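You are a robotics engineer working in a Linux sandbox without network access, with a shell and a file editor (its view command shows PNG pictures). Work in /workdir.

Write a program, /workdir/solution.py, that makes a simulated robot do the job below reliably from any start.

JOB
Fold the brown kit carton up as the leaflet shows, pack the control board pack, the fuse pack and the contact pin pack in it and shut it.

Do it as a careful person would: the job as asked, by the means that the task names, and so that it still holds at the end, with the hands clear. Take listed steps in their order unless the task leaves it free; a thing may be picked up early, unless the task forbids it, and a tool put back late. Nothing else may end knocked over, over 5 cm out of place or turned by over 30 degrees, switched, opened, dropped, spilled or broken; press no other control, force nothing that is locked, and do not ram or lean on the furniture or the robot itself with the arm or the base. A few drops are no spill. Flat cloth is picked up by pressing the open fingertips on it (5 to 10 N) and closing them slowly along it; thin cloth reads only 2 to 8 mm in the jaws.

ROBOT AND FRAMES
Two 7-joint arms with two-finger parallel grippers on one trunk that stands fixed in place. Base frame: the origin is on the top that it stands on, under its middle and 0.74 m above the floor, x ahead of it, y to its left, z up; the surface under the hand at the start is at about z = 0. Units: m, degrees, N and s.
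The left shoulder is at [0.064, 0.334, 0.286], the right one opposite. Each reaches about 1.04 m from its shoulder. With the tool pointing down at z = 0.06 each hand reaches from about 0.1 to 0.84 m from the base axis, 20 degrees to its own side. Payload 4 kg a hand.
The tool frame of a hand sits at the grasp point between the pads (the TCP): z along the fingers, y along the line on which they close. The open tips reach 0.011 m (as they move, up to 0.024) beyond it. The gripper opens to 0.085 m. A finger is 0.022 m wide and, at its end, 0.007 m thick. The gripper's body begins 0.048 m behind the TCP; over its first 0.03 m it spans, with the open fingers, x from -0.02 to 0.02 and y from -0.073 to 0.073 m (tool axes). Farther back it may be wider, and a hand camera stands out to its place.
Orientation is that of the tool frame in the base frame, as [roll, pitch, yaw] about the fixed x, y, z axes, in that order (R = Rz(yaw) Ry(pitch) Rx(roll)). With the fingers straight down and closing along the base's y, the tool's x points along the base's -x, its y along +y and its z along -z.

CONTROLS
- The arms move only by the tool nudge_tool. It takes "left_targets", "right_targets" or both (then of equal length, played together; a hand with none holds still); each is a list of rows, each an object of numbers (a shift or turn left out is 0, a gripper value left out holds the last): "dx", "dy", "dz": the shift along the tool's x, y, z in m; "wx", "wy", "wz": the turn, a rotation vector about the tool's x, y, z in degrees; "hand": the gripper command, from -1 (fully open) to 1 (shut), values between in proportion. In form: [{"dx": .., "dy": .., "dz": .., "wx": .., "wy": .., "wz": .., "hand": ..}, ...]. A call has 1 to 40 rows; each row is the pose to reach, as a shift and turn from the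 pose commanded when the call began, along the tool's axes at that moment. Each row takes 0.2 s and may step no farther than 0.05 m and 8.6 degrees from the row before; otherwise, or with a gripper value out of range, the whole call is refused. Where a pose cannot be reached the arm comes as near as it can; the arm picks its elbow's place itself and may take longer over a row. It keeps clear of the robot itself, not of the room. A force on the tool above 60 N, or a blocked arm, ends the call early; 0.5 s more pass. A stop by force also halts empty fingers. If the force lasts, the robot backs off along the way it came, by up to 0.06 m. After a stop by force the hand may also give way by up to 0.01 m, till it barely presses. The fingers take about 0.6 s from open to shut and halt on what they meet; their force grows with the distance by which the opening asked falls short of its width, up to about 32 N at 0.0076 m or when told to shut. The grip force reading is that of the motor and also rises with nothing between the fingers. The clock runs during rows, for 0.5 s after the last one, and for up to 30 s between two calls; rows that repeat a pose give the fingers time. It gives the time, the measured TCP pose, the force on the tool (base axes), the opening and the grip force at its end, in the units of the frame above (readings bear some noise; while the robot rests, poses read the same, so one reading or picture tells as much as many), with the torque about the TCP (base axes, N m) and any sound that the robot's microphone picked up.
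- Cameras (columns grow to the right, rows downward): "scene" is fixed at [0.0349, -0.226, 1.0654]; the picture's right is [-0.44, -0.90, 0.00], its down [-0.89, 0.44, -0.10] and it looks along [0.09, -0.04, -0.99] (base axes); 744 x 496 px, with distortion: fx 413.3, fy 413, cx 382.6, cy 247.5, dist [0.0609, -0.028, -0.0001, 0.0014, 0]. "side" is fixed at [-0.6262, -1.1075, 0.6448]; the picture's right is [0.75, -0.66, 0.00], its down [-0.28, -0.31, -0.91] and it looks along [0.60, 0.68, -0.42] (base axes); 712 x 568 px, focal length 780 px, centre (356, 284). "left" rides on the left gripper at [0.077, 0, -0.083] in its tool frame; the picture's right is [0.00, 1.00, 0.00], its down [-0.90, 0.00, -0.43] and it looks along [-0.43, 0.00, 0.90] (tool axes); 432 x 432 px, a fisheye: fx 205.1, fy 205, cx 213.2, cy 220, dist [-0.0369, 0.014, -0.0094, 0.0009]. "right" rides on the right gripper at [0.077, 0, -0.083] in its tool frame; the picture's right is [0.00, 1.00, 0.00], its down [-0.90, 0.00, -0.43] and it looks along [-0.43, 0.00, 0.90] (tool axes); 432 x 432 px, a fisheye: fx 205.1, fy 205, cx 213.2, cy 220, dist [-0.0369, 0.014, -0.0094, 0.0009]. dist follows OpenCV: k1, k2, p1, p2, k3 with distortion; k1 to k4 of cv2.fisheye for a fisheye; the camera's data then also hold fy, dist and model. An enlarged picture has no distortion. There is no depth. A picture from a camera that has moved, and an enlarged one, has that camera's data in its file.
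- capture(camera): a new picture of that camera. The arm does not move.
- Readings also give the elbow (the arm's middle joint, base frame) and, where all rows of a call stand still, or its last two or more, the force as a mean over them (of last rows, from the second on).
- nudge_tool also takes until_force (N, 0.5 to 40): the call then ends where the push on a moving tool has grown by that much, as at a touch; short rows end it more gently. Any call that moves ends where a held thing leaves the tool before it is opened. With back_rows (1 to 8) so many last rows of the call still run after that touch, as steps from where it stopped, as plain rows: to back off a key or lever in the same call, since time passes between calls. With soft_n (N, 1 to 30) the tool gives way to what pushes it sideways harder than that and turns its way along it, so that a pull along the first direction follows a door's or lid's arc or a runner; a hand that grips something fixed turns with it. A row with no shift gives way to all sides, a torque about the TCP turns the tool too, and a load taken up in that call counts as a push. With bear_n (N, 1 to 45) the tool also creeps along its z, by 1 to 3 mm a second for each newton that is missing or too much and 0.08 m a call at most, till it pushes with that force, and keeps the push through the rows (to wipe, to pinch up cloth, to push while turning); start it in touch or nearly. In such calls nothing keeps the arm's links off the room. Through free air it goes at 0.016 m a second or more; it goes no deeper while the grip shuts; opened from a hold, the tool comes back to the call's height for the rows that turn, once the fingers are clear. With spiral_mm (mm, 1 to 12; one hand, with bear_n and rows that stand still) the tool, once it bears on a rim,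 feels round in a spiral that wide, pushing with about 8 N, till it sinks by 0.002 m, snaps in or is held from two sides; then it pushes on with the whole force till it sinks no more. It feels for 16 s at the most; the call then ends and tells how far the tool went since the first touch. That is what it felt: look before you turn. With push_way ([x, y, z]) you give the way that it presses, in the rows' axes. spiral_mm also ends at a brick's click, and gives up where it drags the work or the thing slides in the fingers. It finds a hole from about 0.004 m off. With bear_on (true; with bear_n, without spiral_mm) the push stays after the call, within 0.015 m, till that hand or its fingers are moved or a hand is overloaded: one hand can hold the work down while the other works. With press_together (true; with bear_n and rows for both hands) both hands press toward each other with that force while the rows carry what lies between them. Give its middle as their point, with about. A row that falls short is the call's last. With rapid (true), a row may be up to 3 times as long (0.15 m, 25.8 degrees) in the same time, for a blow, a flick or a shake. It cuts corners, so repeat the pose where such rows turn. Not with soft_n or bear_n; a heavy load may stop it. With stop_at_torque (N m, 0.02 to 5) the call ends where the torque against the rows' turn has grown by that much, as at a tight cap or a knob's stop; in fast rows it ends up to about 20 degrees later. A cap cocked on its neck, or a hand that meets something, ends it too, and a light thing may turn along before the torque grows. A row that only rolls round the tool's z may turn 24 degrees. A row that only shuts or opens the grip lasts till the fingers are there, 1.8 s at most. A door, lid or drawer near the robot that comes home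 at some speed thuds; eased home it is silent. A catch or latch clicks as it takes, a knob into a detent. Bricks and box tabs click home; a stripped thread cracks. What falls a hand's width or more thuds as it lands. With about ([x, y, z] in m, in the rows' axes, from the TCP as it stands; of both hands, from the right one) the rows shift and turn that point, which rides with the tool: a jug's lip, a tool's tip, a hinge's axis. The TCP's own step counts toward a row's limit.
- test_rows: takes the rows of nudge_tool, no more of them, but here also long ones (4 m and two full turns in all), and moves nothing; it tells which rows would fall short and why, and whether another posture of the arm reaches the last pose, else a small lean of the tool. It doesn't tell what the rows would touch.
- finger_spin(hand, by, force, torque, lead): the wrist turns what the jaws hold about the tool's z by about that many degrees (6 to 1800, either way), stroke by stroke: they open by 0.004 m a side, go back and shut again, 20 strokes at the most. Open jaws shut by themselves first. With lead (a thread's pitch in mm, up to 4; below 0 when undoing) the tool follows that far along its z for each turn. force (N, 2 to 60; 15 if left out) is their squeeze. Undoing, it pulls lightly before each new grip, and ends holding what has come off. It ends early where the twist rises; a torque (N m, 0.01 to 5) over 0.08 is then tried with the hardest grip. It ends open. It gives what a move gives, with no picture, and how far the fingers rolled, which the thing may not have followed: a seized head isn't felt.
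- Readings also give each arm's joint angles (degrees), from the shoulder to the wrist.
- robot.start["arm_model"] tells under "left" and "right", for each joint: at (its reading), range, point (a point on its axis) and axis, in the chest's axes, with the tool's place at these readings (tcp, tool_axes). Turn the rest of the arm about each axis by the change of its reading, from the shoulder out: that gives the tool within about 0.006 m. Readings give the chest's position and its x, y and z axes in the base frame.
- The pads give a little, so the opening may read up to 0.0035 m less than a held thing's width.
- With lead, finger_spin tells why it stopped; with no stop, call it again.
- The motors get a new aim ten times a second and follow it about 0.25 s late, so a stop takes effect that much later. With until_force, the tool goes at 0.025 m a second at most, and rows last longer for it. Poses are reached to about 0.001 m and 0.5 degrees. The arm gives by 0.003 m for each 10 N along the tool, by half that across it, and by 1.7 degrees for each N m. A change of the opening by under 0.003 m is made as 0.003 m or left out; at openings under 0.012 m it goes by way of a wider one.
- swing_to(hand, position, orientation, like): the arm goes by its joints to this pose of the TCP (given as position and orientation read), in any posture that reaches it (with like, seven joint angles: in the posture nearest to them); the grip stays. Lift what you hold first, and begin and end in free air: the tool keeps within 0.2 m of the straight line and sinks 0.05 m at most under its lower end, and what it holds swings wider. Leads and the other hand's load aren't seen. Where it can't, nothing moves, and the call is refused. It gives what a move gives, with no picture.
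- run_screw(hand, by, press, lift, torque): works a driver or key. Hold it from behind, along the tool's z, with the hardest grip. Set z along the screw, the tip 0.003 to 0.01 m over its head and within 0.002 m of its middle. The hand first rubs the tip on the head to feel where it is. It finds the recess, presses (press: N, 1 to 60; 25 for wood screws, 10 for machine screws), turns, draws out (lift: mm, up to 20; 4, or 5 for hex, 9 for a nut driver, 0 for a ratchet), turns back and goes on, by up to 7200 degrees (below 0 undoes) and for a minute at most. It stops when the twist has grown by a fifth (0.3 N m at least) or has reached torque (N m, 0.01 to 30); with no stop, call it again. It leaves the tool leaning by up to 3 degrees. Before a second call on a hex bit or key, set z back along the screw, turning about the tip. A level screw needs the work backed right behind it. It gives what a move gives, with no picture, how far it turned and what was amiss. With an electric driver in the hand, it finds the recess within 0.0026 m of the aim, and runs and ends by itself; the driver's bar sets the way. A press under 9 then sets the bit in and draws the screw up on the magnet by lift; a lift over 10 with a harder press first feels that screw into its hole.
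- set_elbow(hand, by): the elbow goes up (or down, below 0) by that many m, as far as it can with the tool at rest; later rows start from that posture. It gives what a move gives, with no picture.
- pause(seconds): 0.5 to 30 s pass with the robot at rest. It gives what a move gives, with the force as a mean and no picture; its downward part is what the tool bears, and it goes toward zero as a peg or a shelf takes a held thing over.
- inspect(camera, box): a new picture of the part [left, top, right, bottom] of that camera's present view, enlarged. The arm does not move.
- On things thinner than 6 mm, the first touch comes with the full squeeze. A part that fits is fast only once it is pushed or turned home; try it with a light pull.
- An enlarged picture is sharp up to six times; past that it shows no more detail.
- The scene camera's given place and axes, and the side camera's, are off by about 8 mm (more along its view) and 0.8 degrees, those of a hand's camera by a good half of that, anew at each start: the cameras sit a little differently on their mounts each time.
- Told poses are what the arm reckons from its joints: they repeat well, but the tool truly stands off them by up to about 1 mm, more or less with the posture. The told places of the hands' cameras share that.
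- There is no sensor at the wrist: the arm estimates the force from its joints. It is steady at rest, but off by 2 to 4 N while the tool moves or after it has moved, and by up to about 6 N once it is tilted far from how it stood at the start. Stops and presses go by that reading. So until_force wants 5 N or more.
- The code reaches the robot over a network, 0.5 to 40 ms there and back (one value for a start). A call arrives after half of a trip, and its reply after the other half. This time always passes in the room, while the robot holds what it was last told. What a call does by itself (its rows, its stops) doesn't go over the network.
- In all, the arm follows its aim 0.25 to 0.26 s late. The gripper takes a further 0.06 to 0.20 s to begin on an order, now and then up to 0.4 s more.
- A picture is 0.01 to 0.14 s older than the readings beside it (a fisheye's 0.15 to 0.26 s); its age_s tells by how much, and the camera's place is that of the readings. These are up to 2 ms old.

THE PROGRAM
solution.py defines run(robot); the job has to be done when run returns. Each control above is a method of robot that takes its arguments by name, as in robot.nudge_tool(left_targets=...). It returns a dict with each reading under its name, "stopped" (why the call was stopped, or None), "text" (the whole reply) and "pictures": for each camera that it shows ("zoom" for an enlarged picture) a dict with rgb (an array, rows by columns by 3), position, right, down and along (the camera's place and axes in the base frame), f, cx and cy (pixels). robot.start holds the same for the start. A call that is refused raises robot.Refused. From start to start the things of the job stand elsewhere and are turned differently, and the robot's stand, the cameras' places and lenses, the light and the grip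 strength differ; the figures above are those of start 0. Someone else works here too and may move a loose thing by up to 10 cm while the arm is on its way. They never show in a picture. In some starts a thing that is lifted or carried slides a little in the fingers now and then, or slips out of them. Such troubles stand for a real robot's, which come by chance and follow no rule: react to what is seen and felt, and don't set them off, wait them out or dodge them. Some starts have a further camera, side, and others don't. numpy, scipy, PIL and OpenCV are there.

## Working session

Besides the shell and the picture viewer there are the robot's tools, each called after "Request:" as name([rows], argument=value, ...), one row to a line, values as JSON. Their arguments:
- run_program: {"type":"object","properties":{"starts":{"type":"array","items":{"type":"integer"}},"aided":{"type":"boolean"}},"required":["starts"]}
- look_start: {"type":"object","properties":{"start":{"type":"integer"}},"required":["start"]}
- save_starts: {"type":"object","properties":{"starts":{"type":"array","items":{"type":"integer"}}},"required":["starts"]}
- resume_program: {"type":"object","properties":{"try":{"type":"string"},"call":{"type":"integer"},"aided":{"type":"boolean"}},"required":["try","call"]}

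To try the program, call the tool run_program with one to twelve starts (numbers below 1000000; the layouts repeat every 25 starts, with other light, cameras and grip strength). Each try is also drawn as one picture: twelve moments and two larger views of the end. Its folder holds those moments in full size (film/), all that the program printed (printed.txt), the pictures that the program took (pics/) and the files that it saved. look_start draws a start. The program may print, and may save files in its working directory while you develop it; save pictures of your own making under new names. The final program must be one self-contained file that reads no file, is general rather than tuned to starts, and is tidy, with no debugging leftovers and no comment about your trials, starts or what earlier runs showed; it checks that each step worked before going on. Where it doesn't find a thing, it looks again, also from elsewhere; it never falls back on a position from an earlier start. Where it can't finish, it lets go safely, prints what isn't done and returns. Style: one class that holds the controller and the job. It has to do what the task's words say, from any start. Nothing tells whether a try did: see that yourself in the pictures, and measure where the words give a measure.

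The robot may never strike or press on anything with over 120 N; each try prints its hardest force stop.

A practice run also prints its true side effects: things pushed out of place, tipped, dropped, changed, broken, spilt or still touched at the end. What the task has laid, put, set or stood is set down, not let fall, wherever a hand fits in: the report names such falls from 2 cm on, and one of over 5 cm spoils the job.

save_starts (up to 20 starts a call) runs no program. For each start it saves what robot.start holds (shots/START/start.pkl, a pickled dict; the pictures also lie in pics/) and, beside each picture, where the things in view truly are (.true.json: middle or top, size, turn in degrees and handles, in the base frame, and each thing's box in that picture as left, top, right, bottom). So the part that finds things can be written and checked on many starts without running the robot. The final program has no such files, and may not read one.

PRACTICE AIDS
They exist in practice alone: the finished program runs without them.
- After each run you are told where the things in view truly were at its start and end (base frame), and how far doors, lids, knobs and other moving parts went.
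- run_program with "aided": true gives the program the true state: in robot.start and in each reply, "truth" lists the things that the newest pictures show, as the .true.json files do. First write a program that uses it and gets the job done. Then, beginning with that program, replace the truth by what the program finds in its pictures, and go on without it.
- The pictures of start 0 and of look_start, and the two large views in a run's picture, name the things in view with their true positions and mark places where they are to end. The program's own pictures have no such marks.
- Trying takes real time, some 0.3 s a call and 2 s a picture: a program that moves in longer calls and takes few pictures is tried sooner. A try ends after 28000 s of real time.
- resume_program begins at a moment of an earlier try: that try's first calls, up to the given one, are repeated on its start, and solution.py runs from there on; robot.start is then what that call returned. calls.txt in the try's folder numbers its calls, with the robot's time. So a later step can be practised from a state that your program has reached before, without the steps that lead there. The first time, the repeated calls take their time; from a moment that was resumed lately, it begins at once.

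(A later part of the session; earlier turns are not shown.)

```bash
cd /workdir/dev; cat p0_head.py; cat foot_dev.py
```

```text
"""Folds the kit carton up as its leaflet shows, packs the three packs in it and shuts it."""
import re
from collections import namedtuple
from functools import partial
from itertools import product

import cv2
import numpy as np
from scipy.optimize import least_squares
from scipy.spatial import cKDTree
from scipy.spatial.transform import Rotation

HANDS = ("left", "right")
OTHER = {"left": "right", "right": "left"}
UP = np.array([0.0, 0.0, 1.0])
WIDE = 0.085                                    # full opening of a gripper
FINGER_WIDTH, FINGER_THICK = 0.022, 0.007
CARD = 0.003                                    # thickness of the card
FAIR = 4.0                                      # plans that cost less keep well clear of limits and things
KINDS = UNKNOWN, TABLE, BROWN, WHITE, BY_ARM, PINK, GREEN, BLUE = range(8)   # what a pixel shows


def _both_halves(half):
    return half + [(-u, v) for u, v in reversed(half)]


def _blank():
    """The flat blank in mm; u runs across it, v from the front wall to the lid.

    For each panel: its parent, a point of its crease, the way from the crease outward, its outline.
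    """
    def strip(parent, way, half):
        return parent, (0, half[0][1]), (0, way), _both_halves(half)

    panels = {
        "floor": (None, (0, 0), (0, 1), _both_halves([(91.5, -76.7), (91.5, 76.7)])),
        "front": strip("floor", -1, [(93, -76.7), (93, -124.7)]),
        "rim": strip("front", -1, [(88.7, -124.7), (88.7, -131.2)]),
        "inner": strip("rim", -1, [(88.5, -131.2), (85.7, -176.2), (68, -176.2), (66, -179.5),
                                   (35, -179.5), (33, -176.2)]),
        "back": strip("floor", 1, [(91.5, 76.7), (91.5, 124.5)]),
        "lid": strip("back", 1, [(87.3, 124.5), (87.3, 267.6)]),
        "flap": strip("lid", 1, [(82, 267.6), (70.7, 307)]),
    }
    for sign, end in ((1, "far"), (-1, "near")):
        for name, parent, crease, way, outline in (
            ("side", "floor", (91.5, 0), (1, 0), [(91.5, -73.5), (139.5, -73.5), (139.5, 73.5), (91.5, 73.5)]),
            ("front ear", end + " side", (116, -73.3), (0, -1),
             [(94.6, -73.3), (137.5, -73.3), (137.5, -111.5), (127.5, -131.7), (94.6, -131.7)]),
            ("back ear", end + " side", (116, 73.3), (0, 1),
             [(94.6, 73.3), (137.5, 73.3), (137.5, 107.5), (127.5, 127.5), (94.6, 127.5)]),
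            ("wing", "lid", (87, 210), (1, 0),
             [(87, 131), (95, 132.5), (103, 138), (112, 148), (120, 160), (127, 175), (127, 245.5), (87, 260)]),
        ):
            panels[f"{end} {name}"] = (parent, (sign * crease[0], crease[1]), (sign * way[0], way[1]),
                                       [(sign * u, v) for u, v in outline])
    return panels


Panel = namedtuple("Panel", "parent crease way outline")
PANELS = {name: Panel(parent, np.array([*crease, 0.0]) / 1000, np.array([*way, 0.0]),
                      np.array([(u, v, 0.0) for u, v in outline]) / 1000)
          for name, (parent, crease, way, outline) in _blank().items()}

# The packs in the order of packing: colour; length, width and height; where each goes in the carton (u, v);
# and whether it lies there with its length across, in which case it is gripped by its ends.
Pack = namedtuple("Pack", "kind size place across")
PACKS = {"control board pack": Pack(GREEN, (0.085, 0.056, 0.020), (-0.035, -0.013), False),
         "fuse pack": Pack(PINK, (0.060, 0.040, 0.018), (0.033, 0.045), True),
         "contact pin pack": Pack(BLUE, (0.065, 0.036, 0.018), (0.037, -0.020), False)}
LEAFLET = np.array([(0, -0.21, 0), (0, 0.21, 0), (0.135, 0.21, 0.265), (0.135, -0.21, 0.265)])   # its leaning face

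CELL = 0.005                                    # the map of the table
MAP = np.stack(np.meshgrid(np.arange(-0.4, 0.7, CELL), np.arange(-0.9, 0.9, CELL), 0.0, indexing="ij"), -1)[:, :, 0]

# Balls round a hand, in its tool frame: x, y, z, radius, and the share of the opening that adds to y.
HAND_BALLS = np.array(
    [(0, s * y, z, r, s * k) for s in (1, -1) for y, z, r, k in
     ((0.004, 0.010, 0.012, 0.5), (0.008, -0.012, 0.014, 0.5), (0.020, -0.036, 0.020, 0.4), (0.040, -0.062, 0.022, 0.15))]
    + [(0, 0, -0.075, 0.038, 0), (0, 0, -0.12, 0.042, 0), (0, 0, -0.17, 0.044, 0), (0, 0, -0.215, 0.044, 0),
       (0, 0, -0.26, 0.046, 0), (0.082, 0, -0.092, 0.022, 0), (-0.05, 0, -0.066, 0.02, 0), (-0.05, 0, -0.095, 0.02, 0),
       (0.055, 0.025, -0.16, 0.026, 0), (0.055, -0.025, -0.16, 0.026, 0),
       (0.02, 0, 0.008, 0.03, 0), (-0.02, 0, 0.008, 0.03, 0)])
FINGER_BALLS, LOAD_BALLS = [0, 1, 4, 5], [len(HAND_BALLS) - 2, len(HAND_BALLS) - 1]
ARM_BALLS = [(1, 3, k) for k in (0.3, 0.48, 0.66, 0.84, 1.0)] + [(3, 5, k) for k in (0.2, 0.4, 0.6, 0.8, 1.0)]
RADII = np.r_[HAND_BALLS[:, 3], [0.05] * len(ARM_BALLS)]
KEEP_OFF = np.r_[HAND_BALLS[:, 3], [0.085] * 5, [0.05] * 5]      # the radii between one arm and the other

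Step = namedtuple("Step", "pose width")                  # a tool pose and the opening that goes with it
Stroke = namedtuple("Stroke", "steps pace hold", defaults=[0])   # steps played in one go, then a rest in s
Move = namedtuple("Move", "hand steps cost tag")         # one way to do a stroke
Plan = namedtuple("Plan", "move joints balls cost")      # that way, with the arm's postures along it
# A two-handed step: the ways to do it, the ways to hold the carton meanwhile, the panels that it moves,
# and whether the carton is held by its rim.
Work = namedtuple("Work", "moves pins moving by_rim", defaults=[(), False])
# A fold: its crease, the works that can make it, how one is played, the angles that it leaves, the least that will do.
Fold = namedtuple("Fold", "name works play after least")
# A picture: the camera's name, pose and lens; each pixel's colour and kind.
View = namedtuple("View", "camera pose lens colours kinds")
LID = ("back", "lid", "flap", "far wing", "near wing")
FRONT = ("front", "rim", "inner")


class Stuck(Exception):
    """A step of the job cannot be done."""


def unit(v):
    v = np.asarray(v, float)
    return v / np.linalg.norm(v, axis=-1, keepdims=True)


def turn(axis, degrees):
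    x, y, z = axis
    cross = np.array([[0, -z, y], [z, 0, -x], [-y, x, 0]]) / np.sqrt(x * x + y * y + z * z)
    return np.eye(3) + np.sin(np.radians(degrees)) * cross + (1 - np.cos(np.radians(degrees))) * cross @ cross


def frame(axes, origin):
    pose = np.eye(4)
    pose[:3, :3], pose[:3, 3] = axes, origin
    return pose


def apply(pose, points):
    return np.asarray(points, float) @ pose[:3, :3].T + pose[:3, 3]


def moved(step, shift):
    return Step(frame(step.pose[:3, :3], step.pose[:3, 3] + shift), step.width)


def tool_axes(closing, lean=(0, 0, 0)):
    """Fingers down and closing along `closing`; then the wrist leans along `lean`, by its length in degrees."""
    y = unit(closing)
    axes = np.column_stack([np.cross(y, -UP), y, -UP])
    size = np.linalg.norm(lean)
    return turn(np.cross(UP, lean), size) @ axes if size > 1e-9 else axes


def tip_length(width):
    """How far the fingertips reach beyond the TCP at this opening."""
    return 0.024 - 0.057 * (1 - np.sqrt(1 - (width / 0.114 - 0.087) ** 2))


def tip_at(point, axes, width=0.0):
    return Step(frame(axes, np.asarray(point) - tip_length(width) * axes[:, 2]), width)


def tip_of(step):
    return apply(step.pose, (0, 0, tip_length(step.width)))


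def tip_corner(axes, toward):
    """From the middle of the shut fingertips to their edge or corner that reaches farthest that way."""
    share = np.clip(unit(toward) @ axes[:, :2] / 0.05, -1, 1)
    return axes[:, :2] @ (share * (FINGER_WIDTH / 2, FINGER_THICK))


def open_tip(axes, finger, toward):
    """From the middle between the wide open fingertips to the point of the one on the `finger` side
    that reaches farthest that way."""
    side = np.sign(axes[:, 1] @ finger)
    corners = np.array([(x, side * (WIDE / 2 + y), z) for x in (-0.01, 0.01) for y, z in ((0, 0), (0.007, 0), (0.0115, -0.003))]) @ axes.T
    reach = corners @ unit(toward)
    return corners[reach > reach.max() - 0.0005].mean(0)


def hand_balls(pose, width, loaded=False):
    """Middles of the balls that enclose a hand, for any array of poses."""
    width = np.broadcast_to(width, pose.shape[:-2])[..., None]
    local = np.broadcast_to(HAND_BALLS[:, :3], pose.shape[:-2] + (len(HAND_BALLS), 3)).copy()
    local[..., 1] += width * HAND_BALLS[:, 4]
    local[..., FINGER_BALLS, 2] += tip_length(width) - 0.024
    if not loaded:
        local[..., LOAD_BALLS, :] = (0, 0, -0.12)
    return local @ np.swapaxes(pose[..., :3, :3], -1, -2) + pose[..., None, :3, 3]


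def hand_gap(steps, points):
    """Least gap between a hand at any of these steps and the points."""
    balls = hand_balls(np.array([step.pose for step in steps]), np.array([step.width for step in steps]))
    return (np.linalg.norm(balls[:, :, None] - points, axis=-1).min(-1, initial=1) - HAND_BALLS[:, 3]).min()


def move_of(hand, strokes, cost):
    strokes = [Stroke(*stroke) for stroke in strokes]
    return Move(hand, [step for stroke in strokes for step in stroke.steps], cost, strokes)


def steps_between(a, b, length, degrees=7.0):
    """Even steps from a to b (without a), with the fingertips on a straight line."""
    spin = Rotation.from_matrix(a.pose[:3, :3].T @ b.pose[:3, :3]).as_rotvec()
    start, end = tip_of(a), tip_of(b)
    count = int(max(np.linalg.norm(end - start) / length, np.degrees(np.linalg.norm(spin)) / degrees) - 1e-6) + 1
    return [tip_at(start + k * (end - start), a.pose[:3, :3] @ Rotation.from_rotvec(k * spin).as_matrix(),
                   a.width + k * (b.width - a.width)) for k in np.arange(1, count + 1) / count]


def key_steps(steps, count):
    """So many of the steps, in their order; each takes the tool and the wrist farthest from those picked before."""
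    poses = np.array([step.pose for step in steps])
    marks = np.concatenate([poses[:, :3, 3], poses[:, :3, 3] - 0.3 * poses[:, :3, 2]], axis=1)
    gaps, picked = np.linalg.norm(marks[:, None] - marks, axis=-1), [0]
    while len(picked) < count:
        picked.append(gaps[picked].min(0).argmax())
    return [steps[k] for k in sorted(picked)]


def on_table(x, y, yaw):
    return frame(turn(UP, yaw), (x, y, 0))


def shifted(pose, x, y, yaw):
    """A pose turned about its own origin and shifted, both in the plane of the table."""
    return frame(turn(UP, yaw) @ pose[:3, :3], pose[:3, 3] + (x, y, 0))


def turn_between(a, b):
    spin = b[:3, :3] @ a[:3, :3].T
    return np.degrees(np.arctan2(spin[1, 0], spin[0, 0]))


def apart(a, b, lever=0.15):
    """How far two poses on the table differ, in m; a turn counts with this lever."""
    return max(np.linalg.norm((a - b)[:2, 3]), lever * np.radians(abs(turn_between(a, b))))


def toward(a, b, share):
    return shifted(a, *(share * (b - a)[:2, 3]), share * turn_between(a, b))


def poses_between(a, b, count):
    return [toward(a, b, share) for share in np.linspace(0, 1, count)]


def panel_pose(name, angles):
    """Takes a panel's points in the flat blank to where they are with the creases at these angles."""
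    panel = PANELS[name]
    if panel.parent is None:
        return np.eye(4)
    fold = turn((panel.way[1], -panel.way[0], 0), angles.get(name, 0.0))
    return panel_pose(panel.parent, angles) @ frame(fold, panel.crease - fold @ panel.crease)


def rectangle(length, width, height):
    return np.array([(1, 1, 2), (-1, 1, 2), (-1, -1, 2), (1, -1, 2)]) * (length, width, height) / 2


def border(outline, pitch):
    """Points about `pitch` apart round an outline."""
    return np.concatenate([np.linspace(a, b, int(np.linalg.norm(b - a) / pitch) + 1, endpoint=False)
                           for a, b in zip(outline, np.roll(outline, -1, axis=0))])


def fill(outline, pitch):
    """Points about `pitch` apart over a flat convex outline."""
    middle = np.mean(outline, axis=0)
    rings = int(np.linalg.norm(outline - middle, axis=1).max() / pitch) + 1
    return np.concatenate([middle[None]] + [border(middle + k * (outline - middle), pitch) for k in np.arange(1, rings + 1) / rings])


def cells(points):
    """The map's cells under these points."""
    index = np.round((np.asarray(points)[..., :2] - MAP[0, 0, :2]) / CELL).astype(int)
    return tuple(np.moveaxis(np.clip(index, 0, np.array(MAP.shape[:2]) - 1), -1, 0))


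def distance_in(area):
    """For each cell of the map, how far it lies inside the area."""
    return CELL * cv2.distanceTransform(area.astype(np.uint8), cv2.DIST_L2, 5)


def sample(picture, pixels):
    pixels = np.clip(pixels, -9, 9999).astype(np.float32)
    if picture.dtype == np.float32:
        return cv2.remap(picture, pixels, None, cv2.INTER_LINEAR)
    column, row = np.moveaxis(np.round(pixels).astype(int), -1, 0)
    inside = (row >= 0) & (row < picture.shape[0]) & (column >= 0) & (column < picture.shape[1])
    return picture[row * inside, column * inside] * inside


OUTLINES = {name: border(panel.outline, 0.007) for name, panel in PANELS.items()}
SURFACES = {name: fill(panel.outline, 0.014) for name, panel in PANELS.items()}



import time as _t, os
from PIL import Image
np.set_printoptions(precision=4,suppress=True,linewidth=200)
_LOG=open('log.txt','w')
def print(*a,end='\n'):
    _LOG.write(' '.join(map(str,a))+end);_LOG.flush()
class Spy:
    def __init__(s,r): s.r=r;s.start=r.start;s.Refused=r.Refused;s.truth={};s.n=0;s.take(r.start);s.verbose=False
    def take(s,r):
        s.fresh={t['name'].replace('brown kit carton ',''):t for t in r.get('truth') or []}; s.truth.update(s.fresh)
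    def __getattr__(s,k):
        def f(**a):
            try: r=getattr(s.r,k)(**a)
            except s.Refused as e:
                print('  REFUSED',k,a.get('hand'),str(e)[:160]); raise
            s.n+=1; s.take(r)
            ex=[l for l in r['text'].split('\n') if not l.startswith(('time','left_','right_','chest','left joints','right joints')) and 'of its own' not in l]
            ex=[e for e in ex if e and e!='taken' and 'stops so far' not in e and 'as much as was asked' not in e]
            if ex: print('  #%d'%s.n,k,[e[:200] for e in ex])
            return r
        return f
class Dev(CartonPacker):
    loud=False; rescue=True; watch=None; show=()
    def __init__(s,robot):
        super().__init__(Spy(robot)); s.pics0=robot.start['pictures']; s.records=[]; s.aided=bool(robot.start.get('truth')); s.c0=_t.process_time()
    def T(s): return '#%d t%.0f c%.0f'%(s.robot.n,s.state['time'],_t.process_time()-s.c0)
    def local(s,p): return np.round(apply(np.linalg.inv(s.carton),p)*1000+(0,0,1.5),1)
    def play(s,paths,pace=0.02,**o):
        ok=super().play(paths,pace,**o)
        if s.loud==2:
            s.robot.capture(camera='scene'); s.seen=dict(s.robot.fresh); pose,ang=s.true_state()
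            if pose is not None: print('   w',[round(ang.get(x,999)) for x in('back','lid','flap')],s.local(pose[:3,3])[:2],'%.1f'%turn_between(s.carton,pose),end=' ')
        if s.loud or not ok and not o:
            for h in paths: print('  '+s.T(),h[0],'tip',s.local(tip_of(s.measured(h))),'lag',np.round(s.carton[:3,:3].T@s.lag(h)*1000,1),'F',np.round(s.carton[:3,:3].T@s.state[h+'_force'],0),'w',s.state[h+'_grip_width'],'' if ok else 'SHORT')
        return ok
    def names(s,side):
        far='right' if side>0 else 'left'; near='left' if side>0 else 'right'
        m={'front':'front wall','rim':'wall top','inner':'inner wall','back':'back wall','lid':'lid','flap':'lid flap'}
        for e,t in(('far',far),('near',near)):
            m.update({e+' side':t+' side',e+' front ear':t+' front ear',e+' back ear':t+' back ear',e+' wing':t+' lid wing'})
        return m
    def look(s,*cams):
        out=[]
        for c in cams:
            v=super().look(c)[0]; s.seen.update(s.robot.fresh); out.append(v)
            s.shots.append(dict(n=s.robot.n,camera=c,joints={h:s.state[h+'_joint angles'] for h in HANDS},widths={h:s.aim[h].width for h in HANDS}))
        return out
    seen={}; shots=[]
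    def true_state(s):
        seen=s.seen; T=seen.get('brown kit carton')
        if not T: return None,{}
        a=np.radians(T['yaw']); side=1 if np.cos(a)>0 else -1; c=np.array(T['centre'][:2]); src=[(0,0)];dst=[c]
        for n,p in(('front wall',(0,-.0767)),('back wall',(0,.0767)),('right side',(.0916,0)),('left side',(-.0916,0))):
            if n in seen: src.append(p);dst.append(seen[n]['pivot'][:2])
        def res(x):
            R=np.array([[np.cos(x[2]),-np.sin(x[2])],[np.sin(x[2]),np.cos(x[2])]])
            return np.r_[(np.array(src)@R.T+x[:2]-dst).ravel(),0.1*(x[2]-a)]
        x=least_squares(res,[*c,a]).x; a=x[2]
        return frame(np.column_stack([side*np.array([np.cos(a),np.sin(a),0]),(-np.sin(a),np.cos(a),0),UP]),(*x[:2],CARD/2)),{k:seen[n]['now'] for k,n in s.names(side).items() if n in seen}
    def report(s,what,folded=(),failed=False):
        pose,ang=s.true_state()
        if pose is None: print(s.T(),what,s.carton[:2,3],{k:round(s.angles[k]) for k in folded}); return
        e=np.round((s.carton-pose)[:2,3]*1000,1); y=turn_between(pose,s.carton)
        off={k:(round(s.angles[k]),round(v)) for k,v in ang.items() if k in folded or abs(s.angles[k]-v)>(14 if 'ear' in k or k in('rim','inner') else 5)}
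        bad=failed or apart(pose,s.carton)>0.004 or any(abs(a-b)>20 for k,(a,b) in off.items() if k not in('rim','inner'))
        if bad or off or apart(pose,s.carton)>0.0025 or what!='track': print(s.T(),'BADVISION' if bad else '',what,pose[:2,3].round(3),'%.0f'%np.degrees(pose[1,0]),'err',e,'%.1f'%y,off or '','shots%d'%len(s.shots) if len(s.shots)>2 else '')
        if bad and s.rescue: s.carton=pose; s.angles={**s.angles,**ang}; s.update_obstacles()
        return pose,ang
    def track(s,cameras=HANDS,folded=()):
        s.seen={}; s.shots=[]; rec=dict(n=s.robot.n,carton=s.carton,angles=s.angles,folded=list(folded),errors=dict(s.camera_errors),casts=dict(s.casts),shots=s.shots); failed=False; old=s.carton
        try: super().track(cameras,folded)
        except Stuck as e:
            print(s.T(),'TRACK FAILED',e); failed=True
            if not(s.aided and s.rescue): raise
        finally:
            rec['got']=(s.carton,s.angles); rec['truth']=s.true_state(); s.records.append(rec); _p.dump(s.records,open('records.pkl','wb'))
        s.report('moved%.0f'%(1000*apart(old,s.carton)) if apart(old,s.carton)>0.005 else 'track',folded,failed)
    def survey(s):
        try: super().survey()
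        except Stuck as e:
            print('SURVEY FAILED',e); raise
        s.report('survey'); len(s.packs)<3 and print('packs',list(s.packs))
        _p.dump({k:getattr(s,k) for k in('bare','inland','open','clutter','leaflet','packs','carton','camera_errors')},open('map.pkl','wb'))
    def find_pack(s,name,views):
        ok=super().find_pack(name,views); t=s.robot.truth.get(name)
        if ok and t and len(views)==1:
            e=(s.packs[name][:2,3]-t['centre'][:2])*1000; y=(turn_between(np.eye(4),s.packs[name])-t['yaw']+90)%180-90
            if np.abs(e).max()>2.5 or abs(y)>2: print('  pack err',name.split()[-2],views[0].camera,e.round(1),'%.1f'%y)
        if not ok: print(s.T(),'pack not seen',name.split()[-2],[v.camera for v in views][:3])
        return ok
    def zoom(s,cam,p,half=0.16):
        c=s.pics0.get(cam) or s.pics0['scene']; cam=cam if cam in s.pics0 else 'scene'
        q=(np.array(p)-c['position'])@np.array([c['right'],c['down'],c['along']]).T
        u,v,w=c['cx']+c['f']*q[0]/q[2],c['cy']+c['f']*q[1]/q[2],c['f']*half/q[2]; H,W=c['rgb'].shape[:2]
        s.robot.inspect(camera=cam,box=[int(max(0,u-w)),int(max(0,v-.75*w)),int(min(W-1,u+w)),int(min(H-1,v+.75*w))])
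    def route(s,hand,goal,width,direct,ceiling=None):
        r=super().route(hand,goal,width,direct,ceiling)
        if ceiling and (not r and ceiling>.3 or r and os.environ.get('V')): print(s.T(),'low route',ceiling,r and len(r),s.forward(hand,s.joints(hand))[0][:2,3].round(2),s.forward(hand,goal)[0][:2,3].round(2))
        return r
    def stage(s,plan,pin):
        z=lambda st:' '.join('%.1f'%v for v in s.carton[:3,:2].T@st.pose[:3,2])+' '+'uv'[int(abs(s.lengthwise@st.pose[:3,1])>.7)]
        print(s.T(),'==',s.now,plan.move.hand[0],z(plan.move.steps[0]),'c%.1f'%plan.cost,*(('pin','%.2f,%.2f'%pin.move.tag[:2],z(pin.move.steps[0]),'c%.1f'%pin.cost) if pin else ()))
        return super().stage(plan,pin)
    def do(s,hand,stroke,shift=0.0):
        w=s.watch and s.watch(s,stroke)
        if not w: return super().do(hand,stroke,shift)
        n,names=w; parts=[stroke.steps[k:k+n] for k in range(0,len(stroke.steps),n)]
        for k,p in enumerate(parts):
            super().do(hand,Stroke(p,stroke.pace,stroke.hold if k==len(parts)-1 else 0),shift)
            s.robot.capture(camera=hand); s.seen=dict(s.robot.fresh); ang=s.true_state()[1]
            print('   w',hand[0],s.local(tip_of(s.measured(hand))),'lag',np.round(s.carton[:3,:3].T@s.lag(hand)*1000,1),'F',np.round(s.carton[:3,:3].T@s.state[hand+'_force'],0),'%.0f'%(1000*s.state[hand+'_grip_width']),[round(ang.get(x,999)) for x in names])
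    def make(s,fold):
        s.now=fold.name; s.works=fold.works.__name__; super().make(fold); s.save()
        if fold.name in('near back ear','rim','lid'): s.zoom('side',s.at(0,0,0.03),0.17)
    def shut(s,*a):
        s.loud=2*s.aided
        try: super().shut(*a)
        finally: s.loud=False
    def save(s): _p.dump({k:{h:tuple(v) for h,v in s.aim.items()} if k=='aim' else getattr(s,k) for k in STATE},open('state%d.pkl'%s.robot.n,'wb'))
    def load(s,path):
        for k,v in _p.load(open(path,'rb')).items(): setattr(s,k,{h:Step(*x) for h,x in v.items()} if k=='aim' else v)
        s.pics0={'scene':s.robot.capture(camera='scene')['pictures']['scene']}; s.aided=True; s.update_obstacles()
    def hands_off(s):
        e=_s.exc_info()[1]
        if e: print(s.T(),'TROUBLE',e)
        super().hands_off()
    def station_for(s,fold):
        p=super().station_for(fold); print(s.T(),'station',fold.name,p[:2,3].round(3),'%.0f'%np.degrees(p[1,0]),'here' if p is s.carton else ''); return p
    def set_aside(s,name,swept):
        super().set_aside(name,swept); print(s.T(),'aside',name.split()[-2],s.packs[name][:2,3].round(2))
    def pack(s,name):
        super().pack(name); print(s.T(),'packed',name.split()[-2],(s.packed[name][:2,3]*1000).round(0)); s.save()
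STATE=('aim','pinning','carrying','carton','planned','angles','leaflet','clutter','packs','packed','casts','camera_errors','bare','inland','open')
import pickle as _p, sys as _s
def run(robot):
    d=Dev(robot)
    try: trial(d)
    except Stuck as e: print('STUCK',e)
    except Exception:
        import traceback; print(traceback.format_exc())
    print(d.T(),'END')
```

```bash
cd /workdir/dev; cat p1_motion.py
```

```text
class CartonPacker:
    def __init__(self, robot):
        self.robot = robot
        self.state = robot.start
        self.sounds = []
        self.aim = {hand: self.measured(hand) for hand in HANDS}
        self.arms = {hand: self.read_arm(hand) for hand in HANDS}
        self.mounts = self.mount_balls()
        self.random = np.random.default_rng(0)
        self.pinning = None          # (hand, spot on the blank) while a hand pins the carton down
        self.carrying = None         # the hand that holds a pack
        self.carton = frame(np.eye(3), CARD / 2 * UP)    # from the blank's (u, v, up) to the base frame
        self.planned = self.carton   # where the carton was when the present moves were planned
        self.angles = dict.fromkeys(PANELS, 0.0)         # crease angles in degrees
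        self.leaflet = self.clutter = np.zeros((0, 3))   # points on the leaflet, and on other things that lie around
        self.packs = {}              # the pose of each loose pack that has been found
        self.packed = {}             # the pose, in the carton, of each pack that is in its place
        self.casts = {}              # each camera's colour cast
        self.camera_errors = {camera: np.zeros(6) for camera in ("scene", *HANDS)}
        self.bare = np.zeros(MAP.shape[:2], bool)        # where the table was seen with nothing on it
        self.inland = self.open = np.zeros(MAP.shape[:2])   # how far a place is from the table's edge, and from things
        self.update_obstacles()

    # ------------------------------------------------------------------ readings and plain moves

    def note(self, reply):
        self.state = reply
        self.sounds += [line for line in reply["text"].splitlines() if "click" in line]
        return reply

    def measured(self, hand):
        axes = Rotation.from_euler("xyz", self.state[hand + "_orientation"], degrees=True).as_matrix()
        return Step(frame(axes, self.state[hand + "_position"]), min(WIDE, self.state[hand + "_grip_width"]))

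    def joints(self, hand):
        return np.radians(self.state[hand + "_joint angles"])

    def lag(self, hand):
        """How far the tool stands off its aim, which tells what pushes on it."""
        return self.measured(hand).pose[:3, 3] - self.aim[hand].pose[:3, 3]

    def play(self, paths, pace=0.02, **options):
        """Moves the hands through their steps, `pace` m a row at most. Tells whether all were reached."""
        rows = {}
        for hand, steps in paths.items():
            rows[hand] = [row for a, b in zip([self.aim[hand], *steps], steps) for row in steps_between(a, b, pace)]
        first, count = 0, max(map(len, rows.values()))
        while first < count:
            batch = {hand: [steps[min(k, len(steps) - 1)] for k in range(first, min(count, first + 40))]
                     for hand, steps in rows.items()}
            targets = {hand + "_targets": [self.row(hand, step) for step in steps] for hand, steps in batch.items()}
            reply = self.note(self.robot.nudge_tool(**targets, **options))
            short = bool(reply["stopped"]) or "out of reach" in reply["text"]
            for hand, steps in batch.items():
                self.aim[hand] = Step(self.measured(hand).pose, steps[-1].width) if short else steps[-1]
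            card_slid = re.search(r"stopped in row (\d+).*held thing left", reply["text"])
            if card_slid and not self.carrying:
                done = first + int(card_slid[1])
                for hand, steps in rows.items():
                    self.aim[hand] = Step(self.aim[hand].pose, steps[min(done, len(steps)) - 1].width)
                return done >= count or self.play({hand: steps[min(done, len(steps) - 1):] for hand, steps in rows.items()}, pace, **options)
            if short:
                return False
            first += 40
        return True

    def row(self, hand, step):
        change = np.linalg.inv(self.aim[hand].pose) @ step.pose
        spin = Rotation.from_matrix(change[:3, :3]).as_rotvec(degrees=True)
        values = (*change[:3, 3], *spin, np.clip(1 - 2 * step.width / WIDE, -1, 1))
        return dict(zip(("dx", "dy", "dz", "wx", "wy", "wz", "hand"), map(float, values)))

    def grip(self, hand, width):
        step = Step(self.aim[hand].pose, width)
        self.note(self.robot.nudge_tool(**{hand + "_targets": [self.row(hand, step)]}))
        self.aim[hand] = step

    def swing(self, hand, joints):
        pose = self.forward(hand, joints)[0]
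        try:
            reply = self.note(self.robot.swing_to(
                hand=hand, position=pose[:3, 3].tolist(), like=np.degrees(joints).tolist(),
                orientation=Rotation.from_matrix(pose[:3, :3]).as_euler("xyz", degrees=True).tolist()))
        except self.robot.Refused:
            return False
        self.aim[hand] = Step(self.measured(hand).pose if reply["stopped"] else pose, self.aim[hand].width)
        return not reply["stopped"] and np.abs(self.joints(hand) - joints).max() < 0.25

    # ------------------------------------------------------------------ kinematics

    def read_arm(self, hand):
        model, chest = self.robot.start["arm_model"][hand], np.array(self.robot.start["chest position"])
        axes = unit(model["axis"])
        cross = np.array([np.cross(axis, -np.eye(3)) for axis in axes])
        low, high = np.radians(model["range"]).T
        return dict(at=np.radians(model["at"]), low=low, high=high, axes=axes, cross=cross, cross2=cross @ cross,
                    points=np.array(model["point"]) + chest,
                    tool=frame(np.array(model["tool_axes"]).T, np.array(model["tcp"]) + chest))

    def forward(self, hand, joints):
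        """The tool's pose, and a point and the axis of each joint, for any array of postures."""
        arm = self.arms[hand]
        change = (joints - arm["at"])[..., None, None]
        turns = np.eye(3) + np.sin(change) * arm["cross"] + (1 - np.cos(change)) * arm["cross2"]
        shape = joints.shape[:-1]
        axes, shift = np.broadcast_to(np.eye(3), shape + (3, 3)), np.zeros(shape + (3,))
        points, ways = [], []
        for k in range(7):
            points.append(axes @ arm["points"][k] + shift)
            ways.append(axes @ arm["axes"][k])
            axes = axes @ turns[..., k, :, :]
            shift = points[-1] - axes @ arm["points"][k]
        pose = np.zeros(shape + (4, 4))
        pose[..., :3, :] = axes @ arm["tool"][:3]
        pose[..., :3, 3] += shift
        pose[..., 3, 3] = 1
        return pose, np.stack(points, -2), np.stack(ways, -2)

    def inverse(self, hand, joints, goals, rounds):
        """Damped least squares from these postures to these poses: the postures, and what each still misses."""
        arm = self.arms[hand]
        for k in range(rounds + 1):
            pose, points, ways = self.forward(hand, joints)
            spin = np.cross(pose[:, :3, :3], goals[:, :3, :3], axis=1).sum(2) / 2
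            miss = np.concatenate([goals[:, :3, 3] - pose[:, :3, 3], 0.3 * spin], axis=1)
            if k == rounds:
                return joints, np.linalg.norm(miss, axis=1)
            effect = np.concatenate([np.cross(ways, pose[:, None, :3, 3] - points), 0.3 * ways], axis=2)
            change = (effect @ np.linalg.solve(effect.transpose(0, 2, 1) @ effect + 1e-4 * np.eye(6), miss[..., None]))[..., 0]
            change *= np.minimum(1, 0.5 / (np.abs(change).max(axis=1, keepdims=True) + 1e-9))
            joints = np.clip(joints + change, arm["low"], arm["high"])

    def first_guesses(self, hand, poses):
        """For each pose a few elbow-up postures that nearly reach it, worked out for an arm without offsets."""
        def about(axis, angles):
            return Rotation.from_rotvec(angles.reshape(-1, 1) * np.eye(3)[axis]).as_matrix().reshape(*angles.shape, 3, 3)

        upright, points, ways = self.forward(hand, np.zeros(7))
        upper, fore, tool = np.diff([*points[[1, 3, 5], 2], upright[2, 3]])
        signs = np.sign(ways.sum(1))
        target = (poses[:, :3, 3] - tool * poses[:, :3, 2] - (*points[0, :2], points[1, 2]))[:, None]
        elbow = np.arccos(np.clip(((target ** 2).sum(-1) - upper ** 2 - fore ** 2) / (2 * upper * fore), -1, 1))
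        elbow, swivel = np.broadcast_arrays(elbow, np.radians([-44, -20, 0, 20, 44]))
        x, y, z = fore * np.sin(elbow) * np.cos(swivel), fore * np.sin(elbow) * np.sin(swivel), upper + fore * np.cos(elbow)
        slope = np.arccos(np.clip(target[..., 2] / np.hypot(x, z), -1, 1))
        base = np.arctan2(target[..., 1], target[..., 0]) - np.arctan2(y, np.hypot(x, z) * np.sin(slope))
        shoulder = slope - np.arctan2(x, z)
        forearm = about(2, base) @ about(1, shoulder) @ about(2, swivel) @ about(1, elbow)
        rest = np.swapaxes(forearm, -1, -2) @ (poses[:, :3, :3] @ upright[:3, :3].T)[:, None]
        twist = np.arctan(rest[..., 1, 2] / (rest[..., 0, 2] + 1e-9))
        rest = about(2, -twist) @ rest
        joints = np.stack([base, shoulder, swivel, elbow, twist, np.arctan2(rest[..., 0, 2], rest[..., 2, 2]),
                           np.arctan2(rest[..., 1, 0], rest[..., 1, 1])], -1)
        return signs * ((joints + np.pi) % (2 * np.pi) - np.pi)

    # ------------------------------------------------------------------ clearance

    def mount_balls(self):
        """The robot's fixed parts as balls (x, y, z, radius): the camera mast and the feet of the arms."""
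        mast = [(0, 0, 0.02, 0.05), (0, 0, 0.045, 0.048), (-0.17, 0, 0.8, 0.11)]
        mast += [(x, 0, 0.095, 0.027) for x in (-0.07, -0.04, 0, 0.025, 0.047)]
        mast += [(-0.26 * (z - 0.1), 0, z, 0.024) for z in np.arange(0.12, 0.75, 0.035)]
        feet = [(*self.arms[hand]["points"][0, :2], z, 0.066 if z < 0.2 else 0.08) for hand in HANDS for z in np.arange(0.02, 0.31, 0.04)]
        return np.array(mast + feet)

    def carton_points(self, pose=None, without=(), angles=None):
        pose = self.carton if pose is None else pose
        return np.concatenate([apply(pose @ panel_pose(name, angles or self.angles), SURFACES[name])
                               for name in PANELS if name not in without] + [np.zeros((0, 3))])

    def pack_points(self, name):
        pose = self.packs[name] if name in self.packs else self.carton @ self.packed[name]
        return apply(pose, fill(rectangle(*PACKS[name].size), 0.012))

    def update_obstacles(self, without=()):
        far_away = np.array([[9.0, 9.0, 9.0]])
        packs = [self.pack_points(name) for name in (*self.packs, *self.packed) if name not in without]
        self.fixed = cKDTree(np.concatenate([far_away, self.leaflet, self.clutter, *packs]))
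        card = self.carton_points(without=without)
        self.card = cKDTree(np.concatenate([far_away, card[card[:, 2] > 0.008]]))

    def balls(self, hand, joints, width):
        """Middles of the balls that enclose the arm, for any array of postures."""
        pose, points, _ = self.forward(hand, joints)
        on_arm = np.stack([(1 - k) * points[..., a, :] + k * points[..., b, :] for a, b, k in ARM_BALLS], -2)
        return np.concatenate([hand_balls(pose, width, self.carrying == hand), on_arm], -2)

    def balls_now(self, hand):
        return self.balls(hand, self.joints(hand), self.aim[hand].width)

    def clearance(self, balls, slack=None, touching=True):
        """Least gap to the room, the carton and the robot's fixed parts.

        With a slack the fingers may touch the table, and unless told otherwise the carton;
        the rest of the hand may then come so much nearer to both.
        """
        flat = balls.reshape(-1, 3)
        shape = balls.shape[:-1]
        card = self.card.query(flat, distance_upper_bound=0.085)[0].reshape(shape) - RADII
        table = balls[..., 2] - RADII
        if slack is not None:
            table[..., FINGER_BALLS] = 1
        if slack and touching:
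            card[..., FINGER_BALLS] = 1
        card = np.minimum(card, table) + (slack or 0)
        fixed = self.fixed.query(flat, distance_upper_bound=0.085)[0].reshape(shape) - RADII
        near = flat[:, 0] < 0.21
        square = (flat[near] ** 2).sum(1)[:, None] + (self.mounts[:, :3] ** 2).sum(1) - 2 * flat[near] @ self.mounts[:, :3].T
        mounts = np.full(len(flat), 0.09)
        mounts[near] = (np.sqrt(np.abs(square)) - self.mounts[:, 3]).min(1)
        mounts = mounts.reshape(shape) - RADII
        mounts[..., len(HAND_BALLS)] = 1
        return np.minimum(np.minimum(card, fixed), mounts).min(-1)

    @staticmethod
    def gap(balls, others):
        """Least gap between an arm in any array of postures and all the `others`, which are the other arm's balls."""
        others = np.reshape(others, (-1, len(RADII), 3))
        low, high = balls.reshape(-1, 3).min(0) - 0.2, balls.reshape(-1, 3).max(0) + 0.2
        keep = np.ones(others.shape[:2], bool)
        keep[1:] = (np.diff(np.floor(others / 0.012), axis=0) != 0).any(-1)
        keep &= ((others > low) & (others < high)).all(-1)
        radii, others = np.broadcast_to(KEEP_OFF, keep.shape)[keep].astype(np.float32), others[keep].astype(np.float32)
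        flat = balls.reshape(-1, 3).astype(np.float32)
        square = flat @ (-2 * others.T)
        square += (others ** 2).sum(-1)
        square += (flat ** 2).sum(-1)[:, None] + np.float32(1e-6)
        nearest = (np.sqrt(square, out=square) - radii).min(-1, initial=0.2)
        return (nearest.reshape(balls.shape[:-1]) - KEEP_OFF).min(-1)

    # ------------------------------------------------------------------ planning

    def plans(self, moves, slack=0.012, touching=True, samples=12):
        """Those of the moves that an arm can follow, with a posture for each, the best first."""
        found = []
        for hand in HANDS:
            own = [move for move in moves if move.hand == hand]
            if not own:
                continue
            arm, count = self.arms[hand], min(samples, max(len(move.steps) for move in own))
            picks = [key_steps(move.steps, count) for move in own]
            poses = np.array([[step.pose for step in steps] for steps in picks])
            widths = np.array([[step.width for step in steps] for steps in picks])
            guesses = self.first_guesses(hand, poses[:, 0])
            which = np.repeat(np.arange(len(own)), guesses.shape[1])
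            track = guesses.reshape(-1, 1, 7)
            good = ((track > arm["low"]) & (track < arm["high"])).all((1, 2))
            track, which = track[good], which[good]
            for k in range(count):
                if not len(which):
                    break
                joints, miss = self.inverse(hand, track[:, -1], poses[which, k], 4 if k else 3)
                room = np.minimum(joints - arm["low"], arm["high"] - joints).min(1)
                good = (miss < 0.002) & (room > np.radians(3))
                track, which = np.concatenate([track, joints[:, None]], axis=1)[good], which[good]
            if not len(which):
                continue
            track = track[:, 1:]
            balls = self.balls(hand, track, widths[which])
            free = self.clearance(balls, slack, touching).min(1)
            room = np.degrees(np.minimum(track - arm["low"], arm["high"] - track).min((1, 2)))
            cost = (np.array([own[k].cost for k in which]) + 2 * np.clip(1 - room / 15, 0, 1) ** 2
                    + 3 * np.clip(1 - free / 0.03, 0, 1) ** 2 + 0.15 * np.abs(np.diff(track, axis=1)).max(2).sum(1)
                    + 0.1 * np.abs(track[:, 0] - self.joints(hand)).max(1)
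                    + 0.3 * np.abs(track[:, :, 2]).max(1) ** 2 + 0.2 * np.abs(track[:, :, 4]).max(1) ** 2)
            kept = {}
            for k in np.argsort(cost):
                alike = kept.setdefault(which[k], [])
                if free[k] > 0.003 and len(alike) < 3 and all(np.abs(track[k, 0] - other).max() > 0.3 for other in alike):
                    alike.append(track[k, 0])
                    found.append(Plan(own[which[k]], track[k], balls[k], cost[k]))
        return sorted(found, key=lambda plan: plan.cost)

    def best_beside(self, plans, hand, others, limit=np.inf):
        """The best of this hand's plans while the other arm takes these postures: (cost, plan)."""
        plans, best = [plan for plan in plans if plan.move.hand == hand], (limit, None)
        for first in range(0, len(plans), 60):
            batch = plans[first:first + 60]
            if batch[0].cost >= best[0]:
                break
            balls = np.array([plan.balls for plan in batch])
            gap = self.gap(balls, others).min(1)
            costs = np.where(gap > 0.012, 3 * np.clip(1 - gap / 0.05, 0, 1) ** 2, np.inf) + [plan.cost for plan in batch]
            if costs.min() < best[0]:
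                best = (costs.min(), batch[int(costs.argmin())])
        return best

    def best_pair(self, firsts, seconds):
        """The best two plans that the two arms can carry out side by side: (cost, first, second)."""
        best = (np.inf, None, None)
        for hand in HANDS:
            for first in [plan for plan in firsts if plan.move.hand == hand][:16]:
                cost, second = self.best_beside(seconds, OTHER[hand], first.balls, best[0] - first.cost)
                if second:
                    best = (cost + first.cost, first, second)
        return best

    def route(self, hand, goal, width, direct, ceiling=None):
        """Postures to swing through to the goal, clear of everything; None if there are none.

        Given a ceiling, the load stays under it, and over places from which it could be picked up again.
        """
        arm, start, others = self.arms[hand], self.joints(hand), self.balls_now(OTHER[hand])

        def free(joints):
            balls = self.balls(hand, joints, width)
            gaps, load = [self.clearance(balls), self.gap(balls, others) - 0.01], balls[..., LOAD_BALLS, :].mean(-2)
            if ceiling:
                gaps += [self.inland[cells(load)] - 0.005, self.open[cells(load)] - 0.005, ceiling - load[..., 2]]
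            return np.stack(gaps, -1)

        def least(joints, end, at_end):
            way = np.abs(joints - end).max(-1, keepdims=True)
            return np.minimum(at_end + 0.3 * way, np.maximum(at_end, 0) + 0.04 * way)

        def clear(a, b):
            joints = a[..., None, :] + np.linspace(0, 1, 17)[:, None] * (b - a)[..., None, :]
            need = np.minimum(0.025, np.minimum(least(joints, start, at_start), least(joints, goal, at_goal)))
            return (free(joints) > need).all((-2, -1))

        at_start, at_goal = free(np.array([start, goal])) - 0.004
        if at_goal[1] < -0.004:
            return None
        if direct and clear(start, goal):
            return [goal]
        trees = [[start]], [[goal]]          # the ways found so far from either end
        between, bias = np.linspace(start, goal, 60), np.array([0, 0.5, 0, 0.3, 0, 0, 0]) * (not ceiling)
        if ceiling:
            between[::3, 1:6], between[1::3, 1:6] = np.radians([(25, 0, 135, 0, 38), (12, 0, 130, 0, 55)])      # the arm drawn in
        for spread in (0.08, 0.15, 0.3) * 5 if ceiling else (0.15, 0.3, 0.5) * 4:
            seeds = [self.random.choice([way[-1] for way in ways], 40) for ways in trees] + [between]
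            vias = np.concatenate(seeds) + spread * (self.random.normal(size=(140, 7)) - bias)
            vias = np.clip(vias, arm["low"] + 0.1, arm["high"] - 0.1)
            vias, links = vias[free(vias).min(-1) > 0.02], []
            for ways in trees if len(vias) else ():
                ends = np.array([way[-1] for way in ways])
                nearest = np.linalg.norm(vias[:, None] - ends, axis=-1).argmin(1)
                links.append({k: [*ways[nearest[k]], vias[k]] for k in np.flatnonzero(clear(ends[nearest], vias))})
                ways += links[-1].values()
            whole = [way[:-1] + links[1][k][::-1] for k, way in links[0].items() if k in links[1]] if links else []
            if whole:
                way = min(whole, key=lambda way: np.abs(np.diff(way, axis=0)).max(1).sum())
                for k in range(len(way) - 2, 0 if direct else 1, -1):
                    way = way[:k] + way[k + int(clear(way[k - 1], way[k + 1])):]
                return way[1:]
        return None

    def travel(self, hand, goal, width=None):
        """Brings the arm to a posture through free air. Tells whether it got there."""
        width = self.aim[hand].width if width is None else width
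        for attempt in range(3):
            if np.abs(goal - self.joints(hand)).max() < 0.02:
                break
            find = partial(self.route, hand, goal, max(width, self.aim[hand].width) if width else 0.0, not attempt)
            route = self.carrying == hand and (find(ceiling=0.2) or find(ceiling=0.32)) or find()
            if route is None:
                return False
            if not width and self.aim[hand].width:
                self.grip(hand, 0.0)
            if all(self.swing_in_parts(hand, joints) for joints in route):
                break
        else:
            return False
        if abs(width - self.aim[hand].width) > 1e-4:
            self.grip(hand, width)
        return True

    def swing_in_parts(self, hand, goal):
        """Short swings keep to the straight way between the postures."""
        start = self.joints(hand)
        parts = int(np.abs((goal - start) * (1, 1, 1, 1, 0.5, 0.7, 0.2)).max() / 0.7) + 1
        return all(self.swing(hand, joints) for joints in np.linspace(start, goal, parts + 1)[1:])

    def park(self, hand, *others):
        """Takes the arm up and out to its own side, clear of the other arm's coming postures."""
        postures = np.radians([(bearing, shoulder, 0, elbow, 0, 180 - shoulder - elbow, 0)
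                               for bearing in (-10, -35, -60, -90, 15) for shoulder, elbow in ((10, 85), (0, 80))])
        postures[:, 6] = self.joints(hand)[6]
        balls = self.balls(hand, postures, self.aim[hand].width)
        room = np.minimum(self.clearance(balls), self.gap(balls, [self.balls_now(OTHER[hand]), *(one for more in others for one in more)]) - 0.05)
        order = np.argsort(np.abs(postures - self.joints(hand)).max(1) + 50 * np.clip(0.03 - room, 0, None))
        return any(self.travel(hand, postures[k]) for k in order[:4])

    def make_way(self, plan):
        """Moves the other arm aside if it stands where this plan's arm has to work."""
        other = OTHER[plan.move.hand]
        if self.gap(plan.balls, self.balls_now(other)).min() < 0.05:
            self.park(other, plan.balls)

    def take_up(self, *plans):
        """Brings each plan's arm to its first posture, moving an arm that is in the way aside."""
        def arrive(plan):
            return self.travel(plan.move.hand, plan.joints[0], plan.move.steps[0].width)

        if all(arrive(plan) for plan in plans) or all(arrive(plan) for plan in plans[::-1]):
            return
        for plan in plans:
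            other = OTHER[plan.move.hand]
            if (not self.pinning or self.pinning[0] != other) and self.park(other, plan.balls[:1]):
                if arrive(plan) and all(arrive(rest) for rest in plans):
                    return
        raise Stuck("an arm finds no free way to its work")
```

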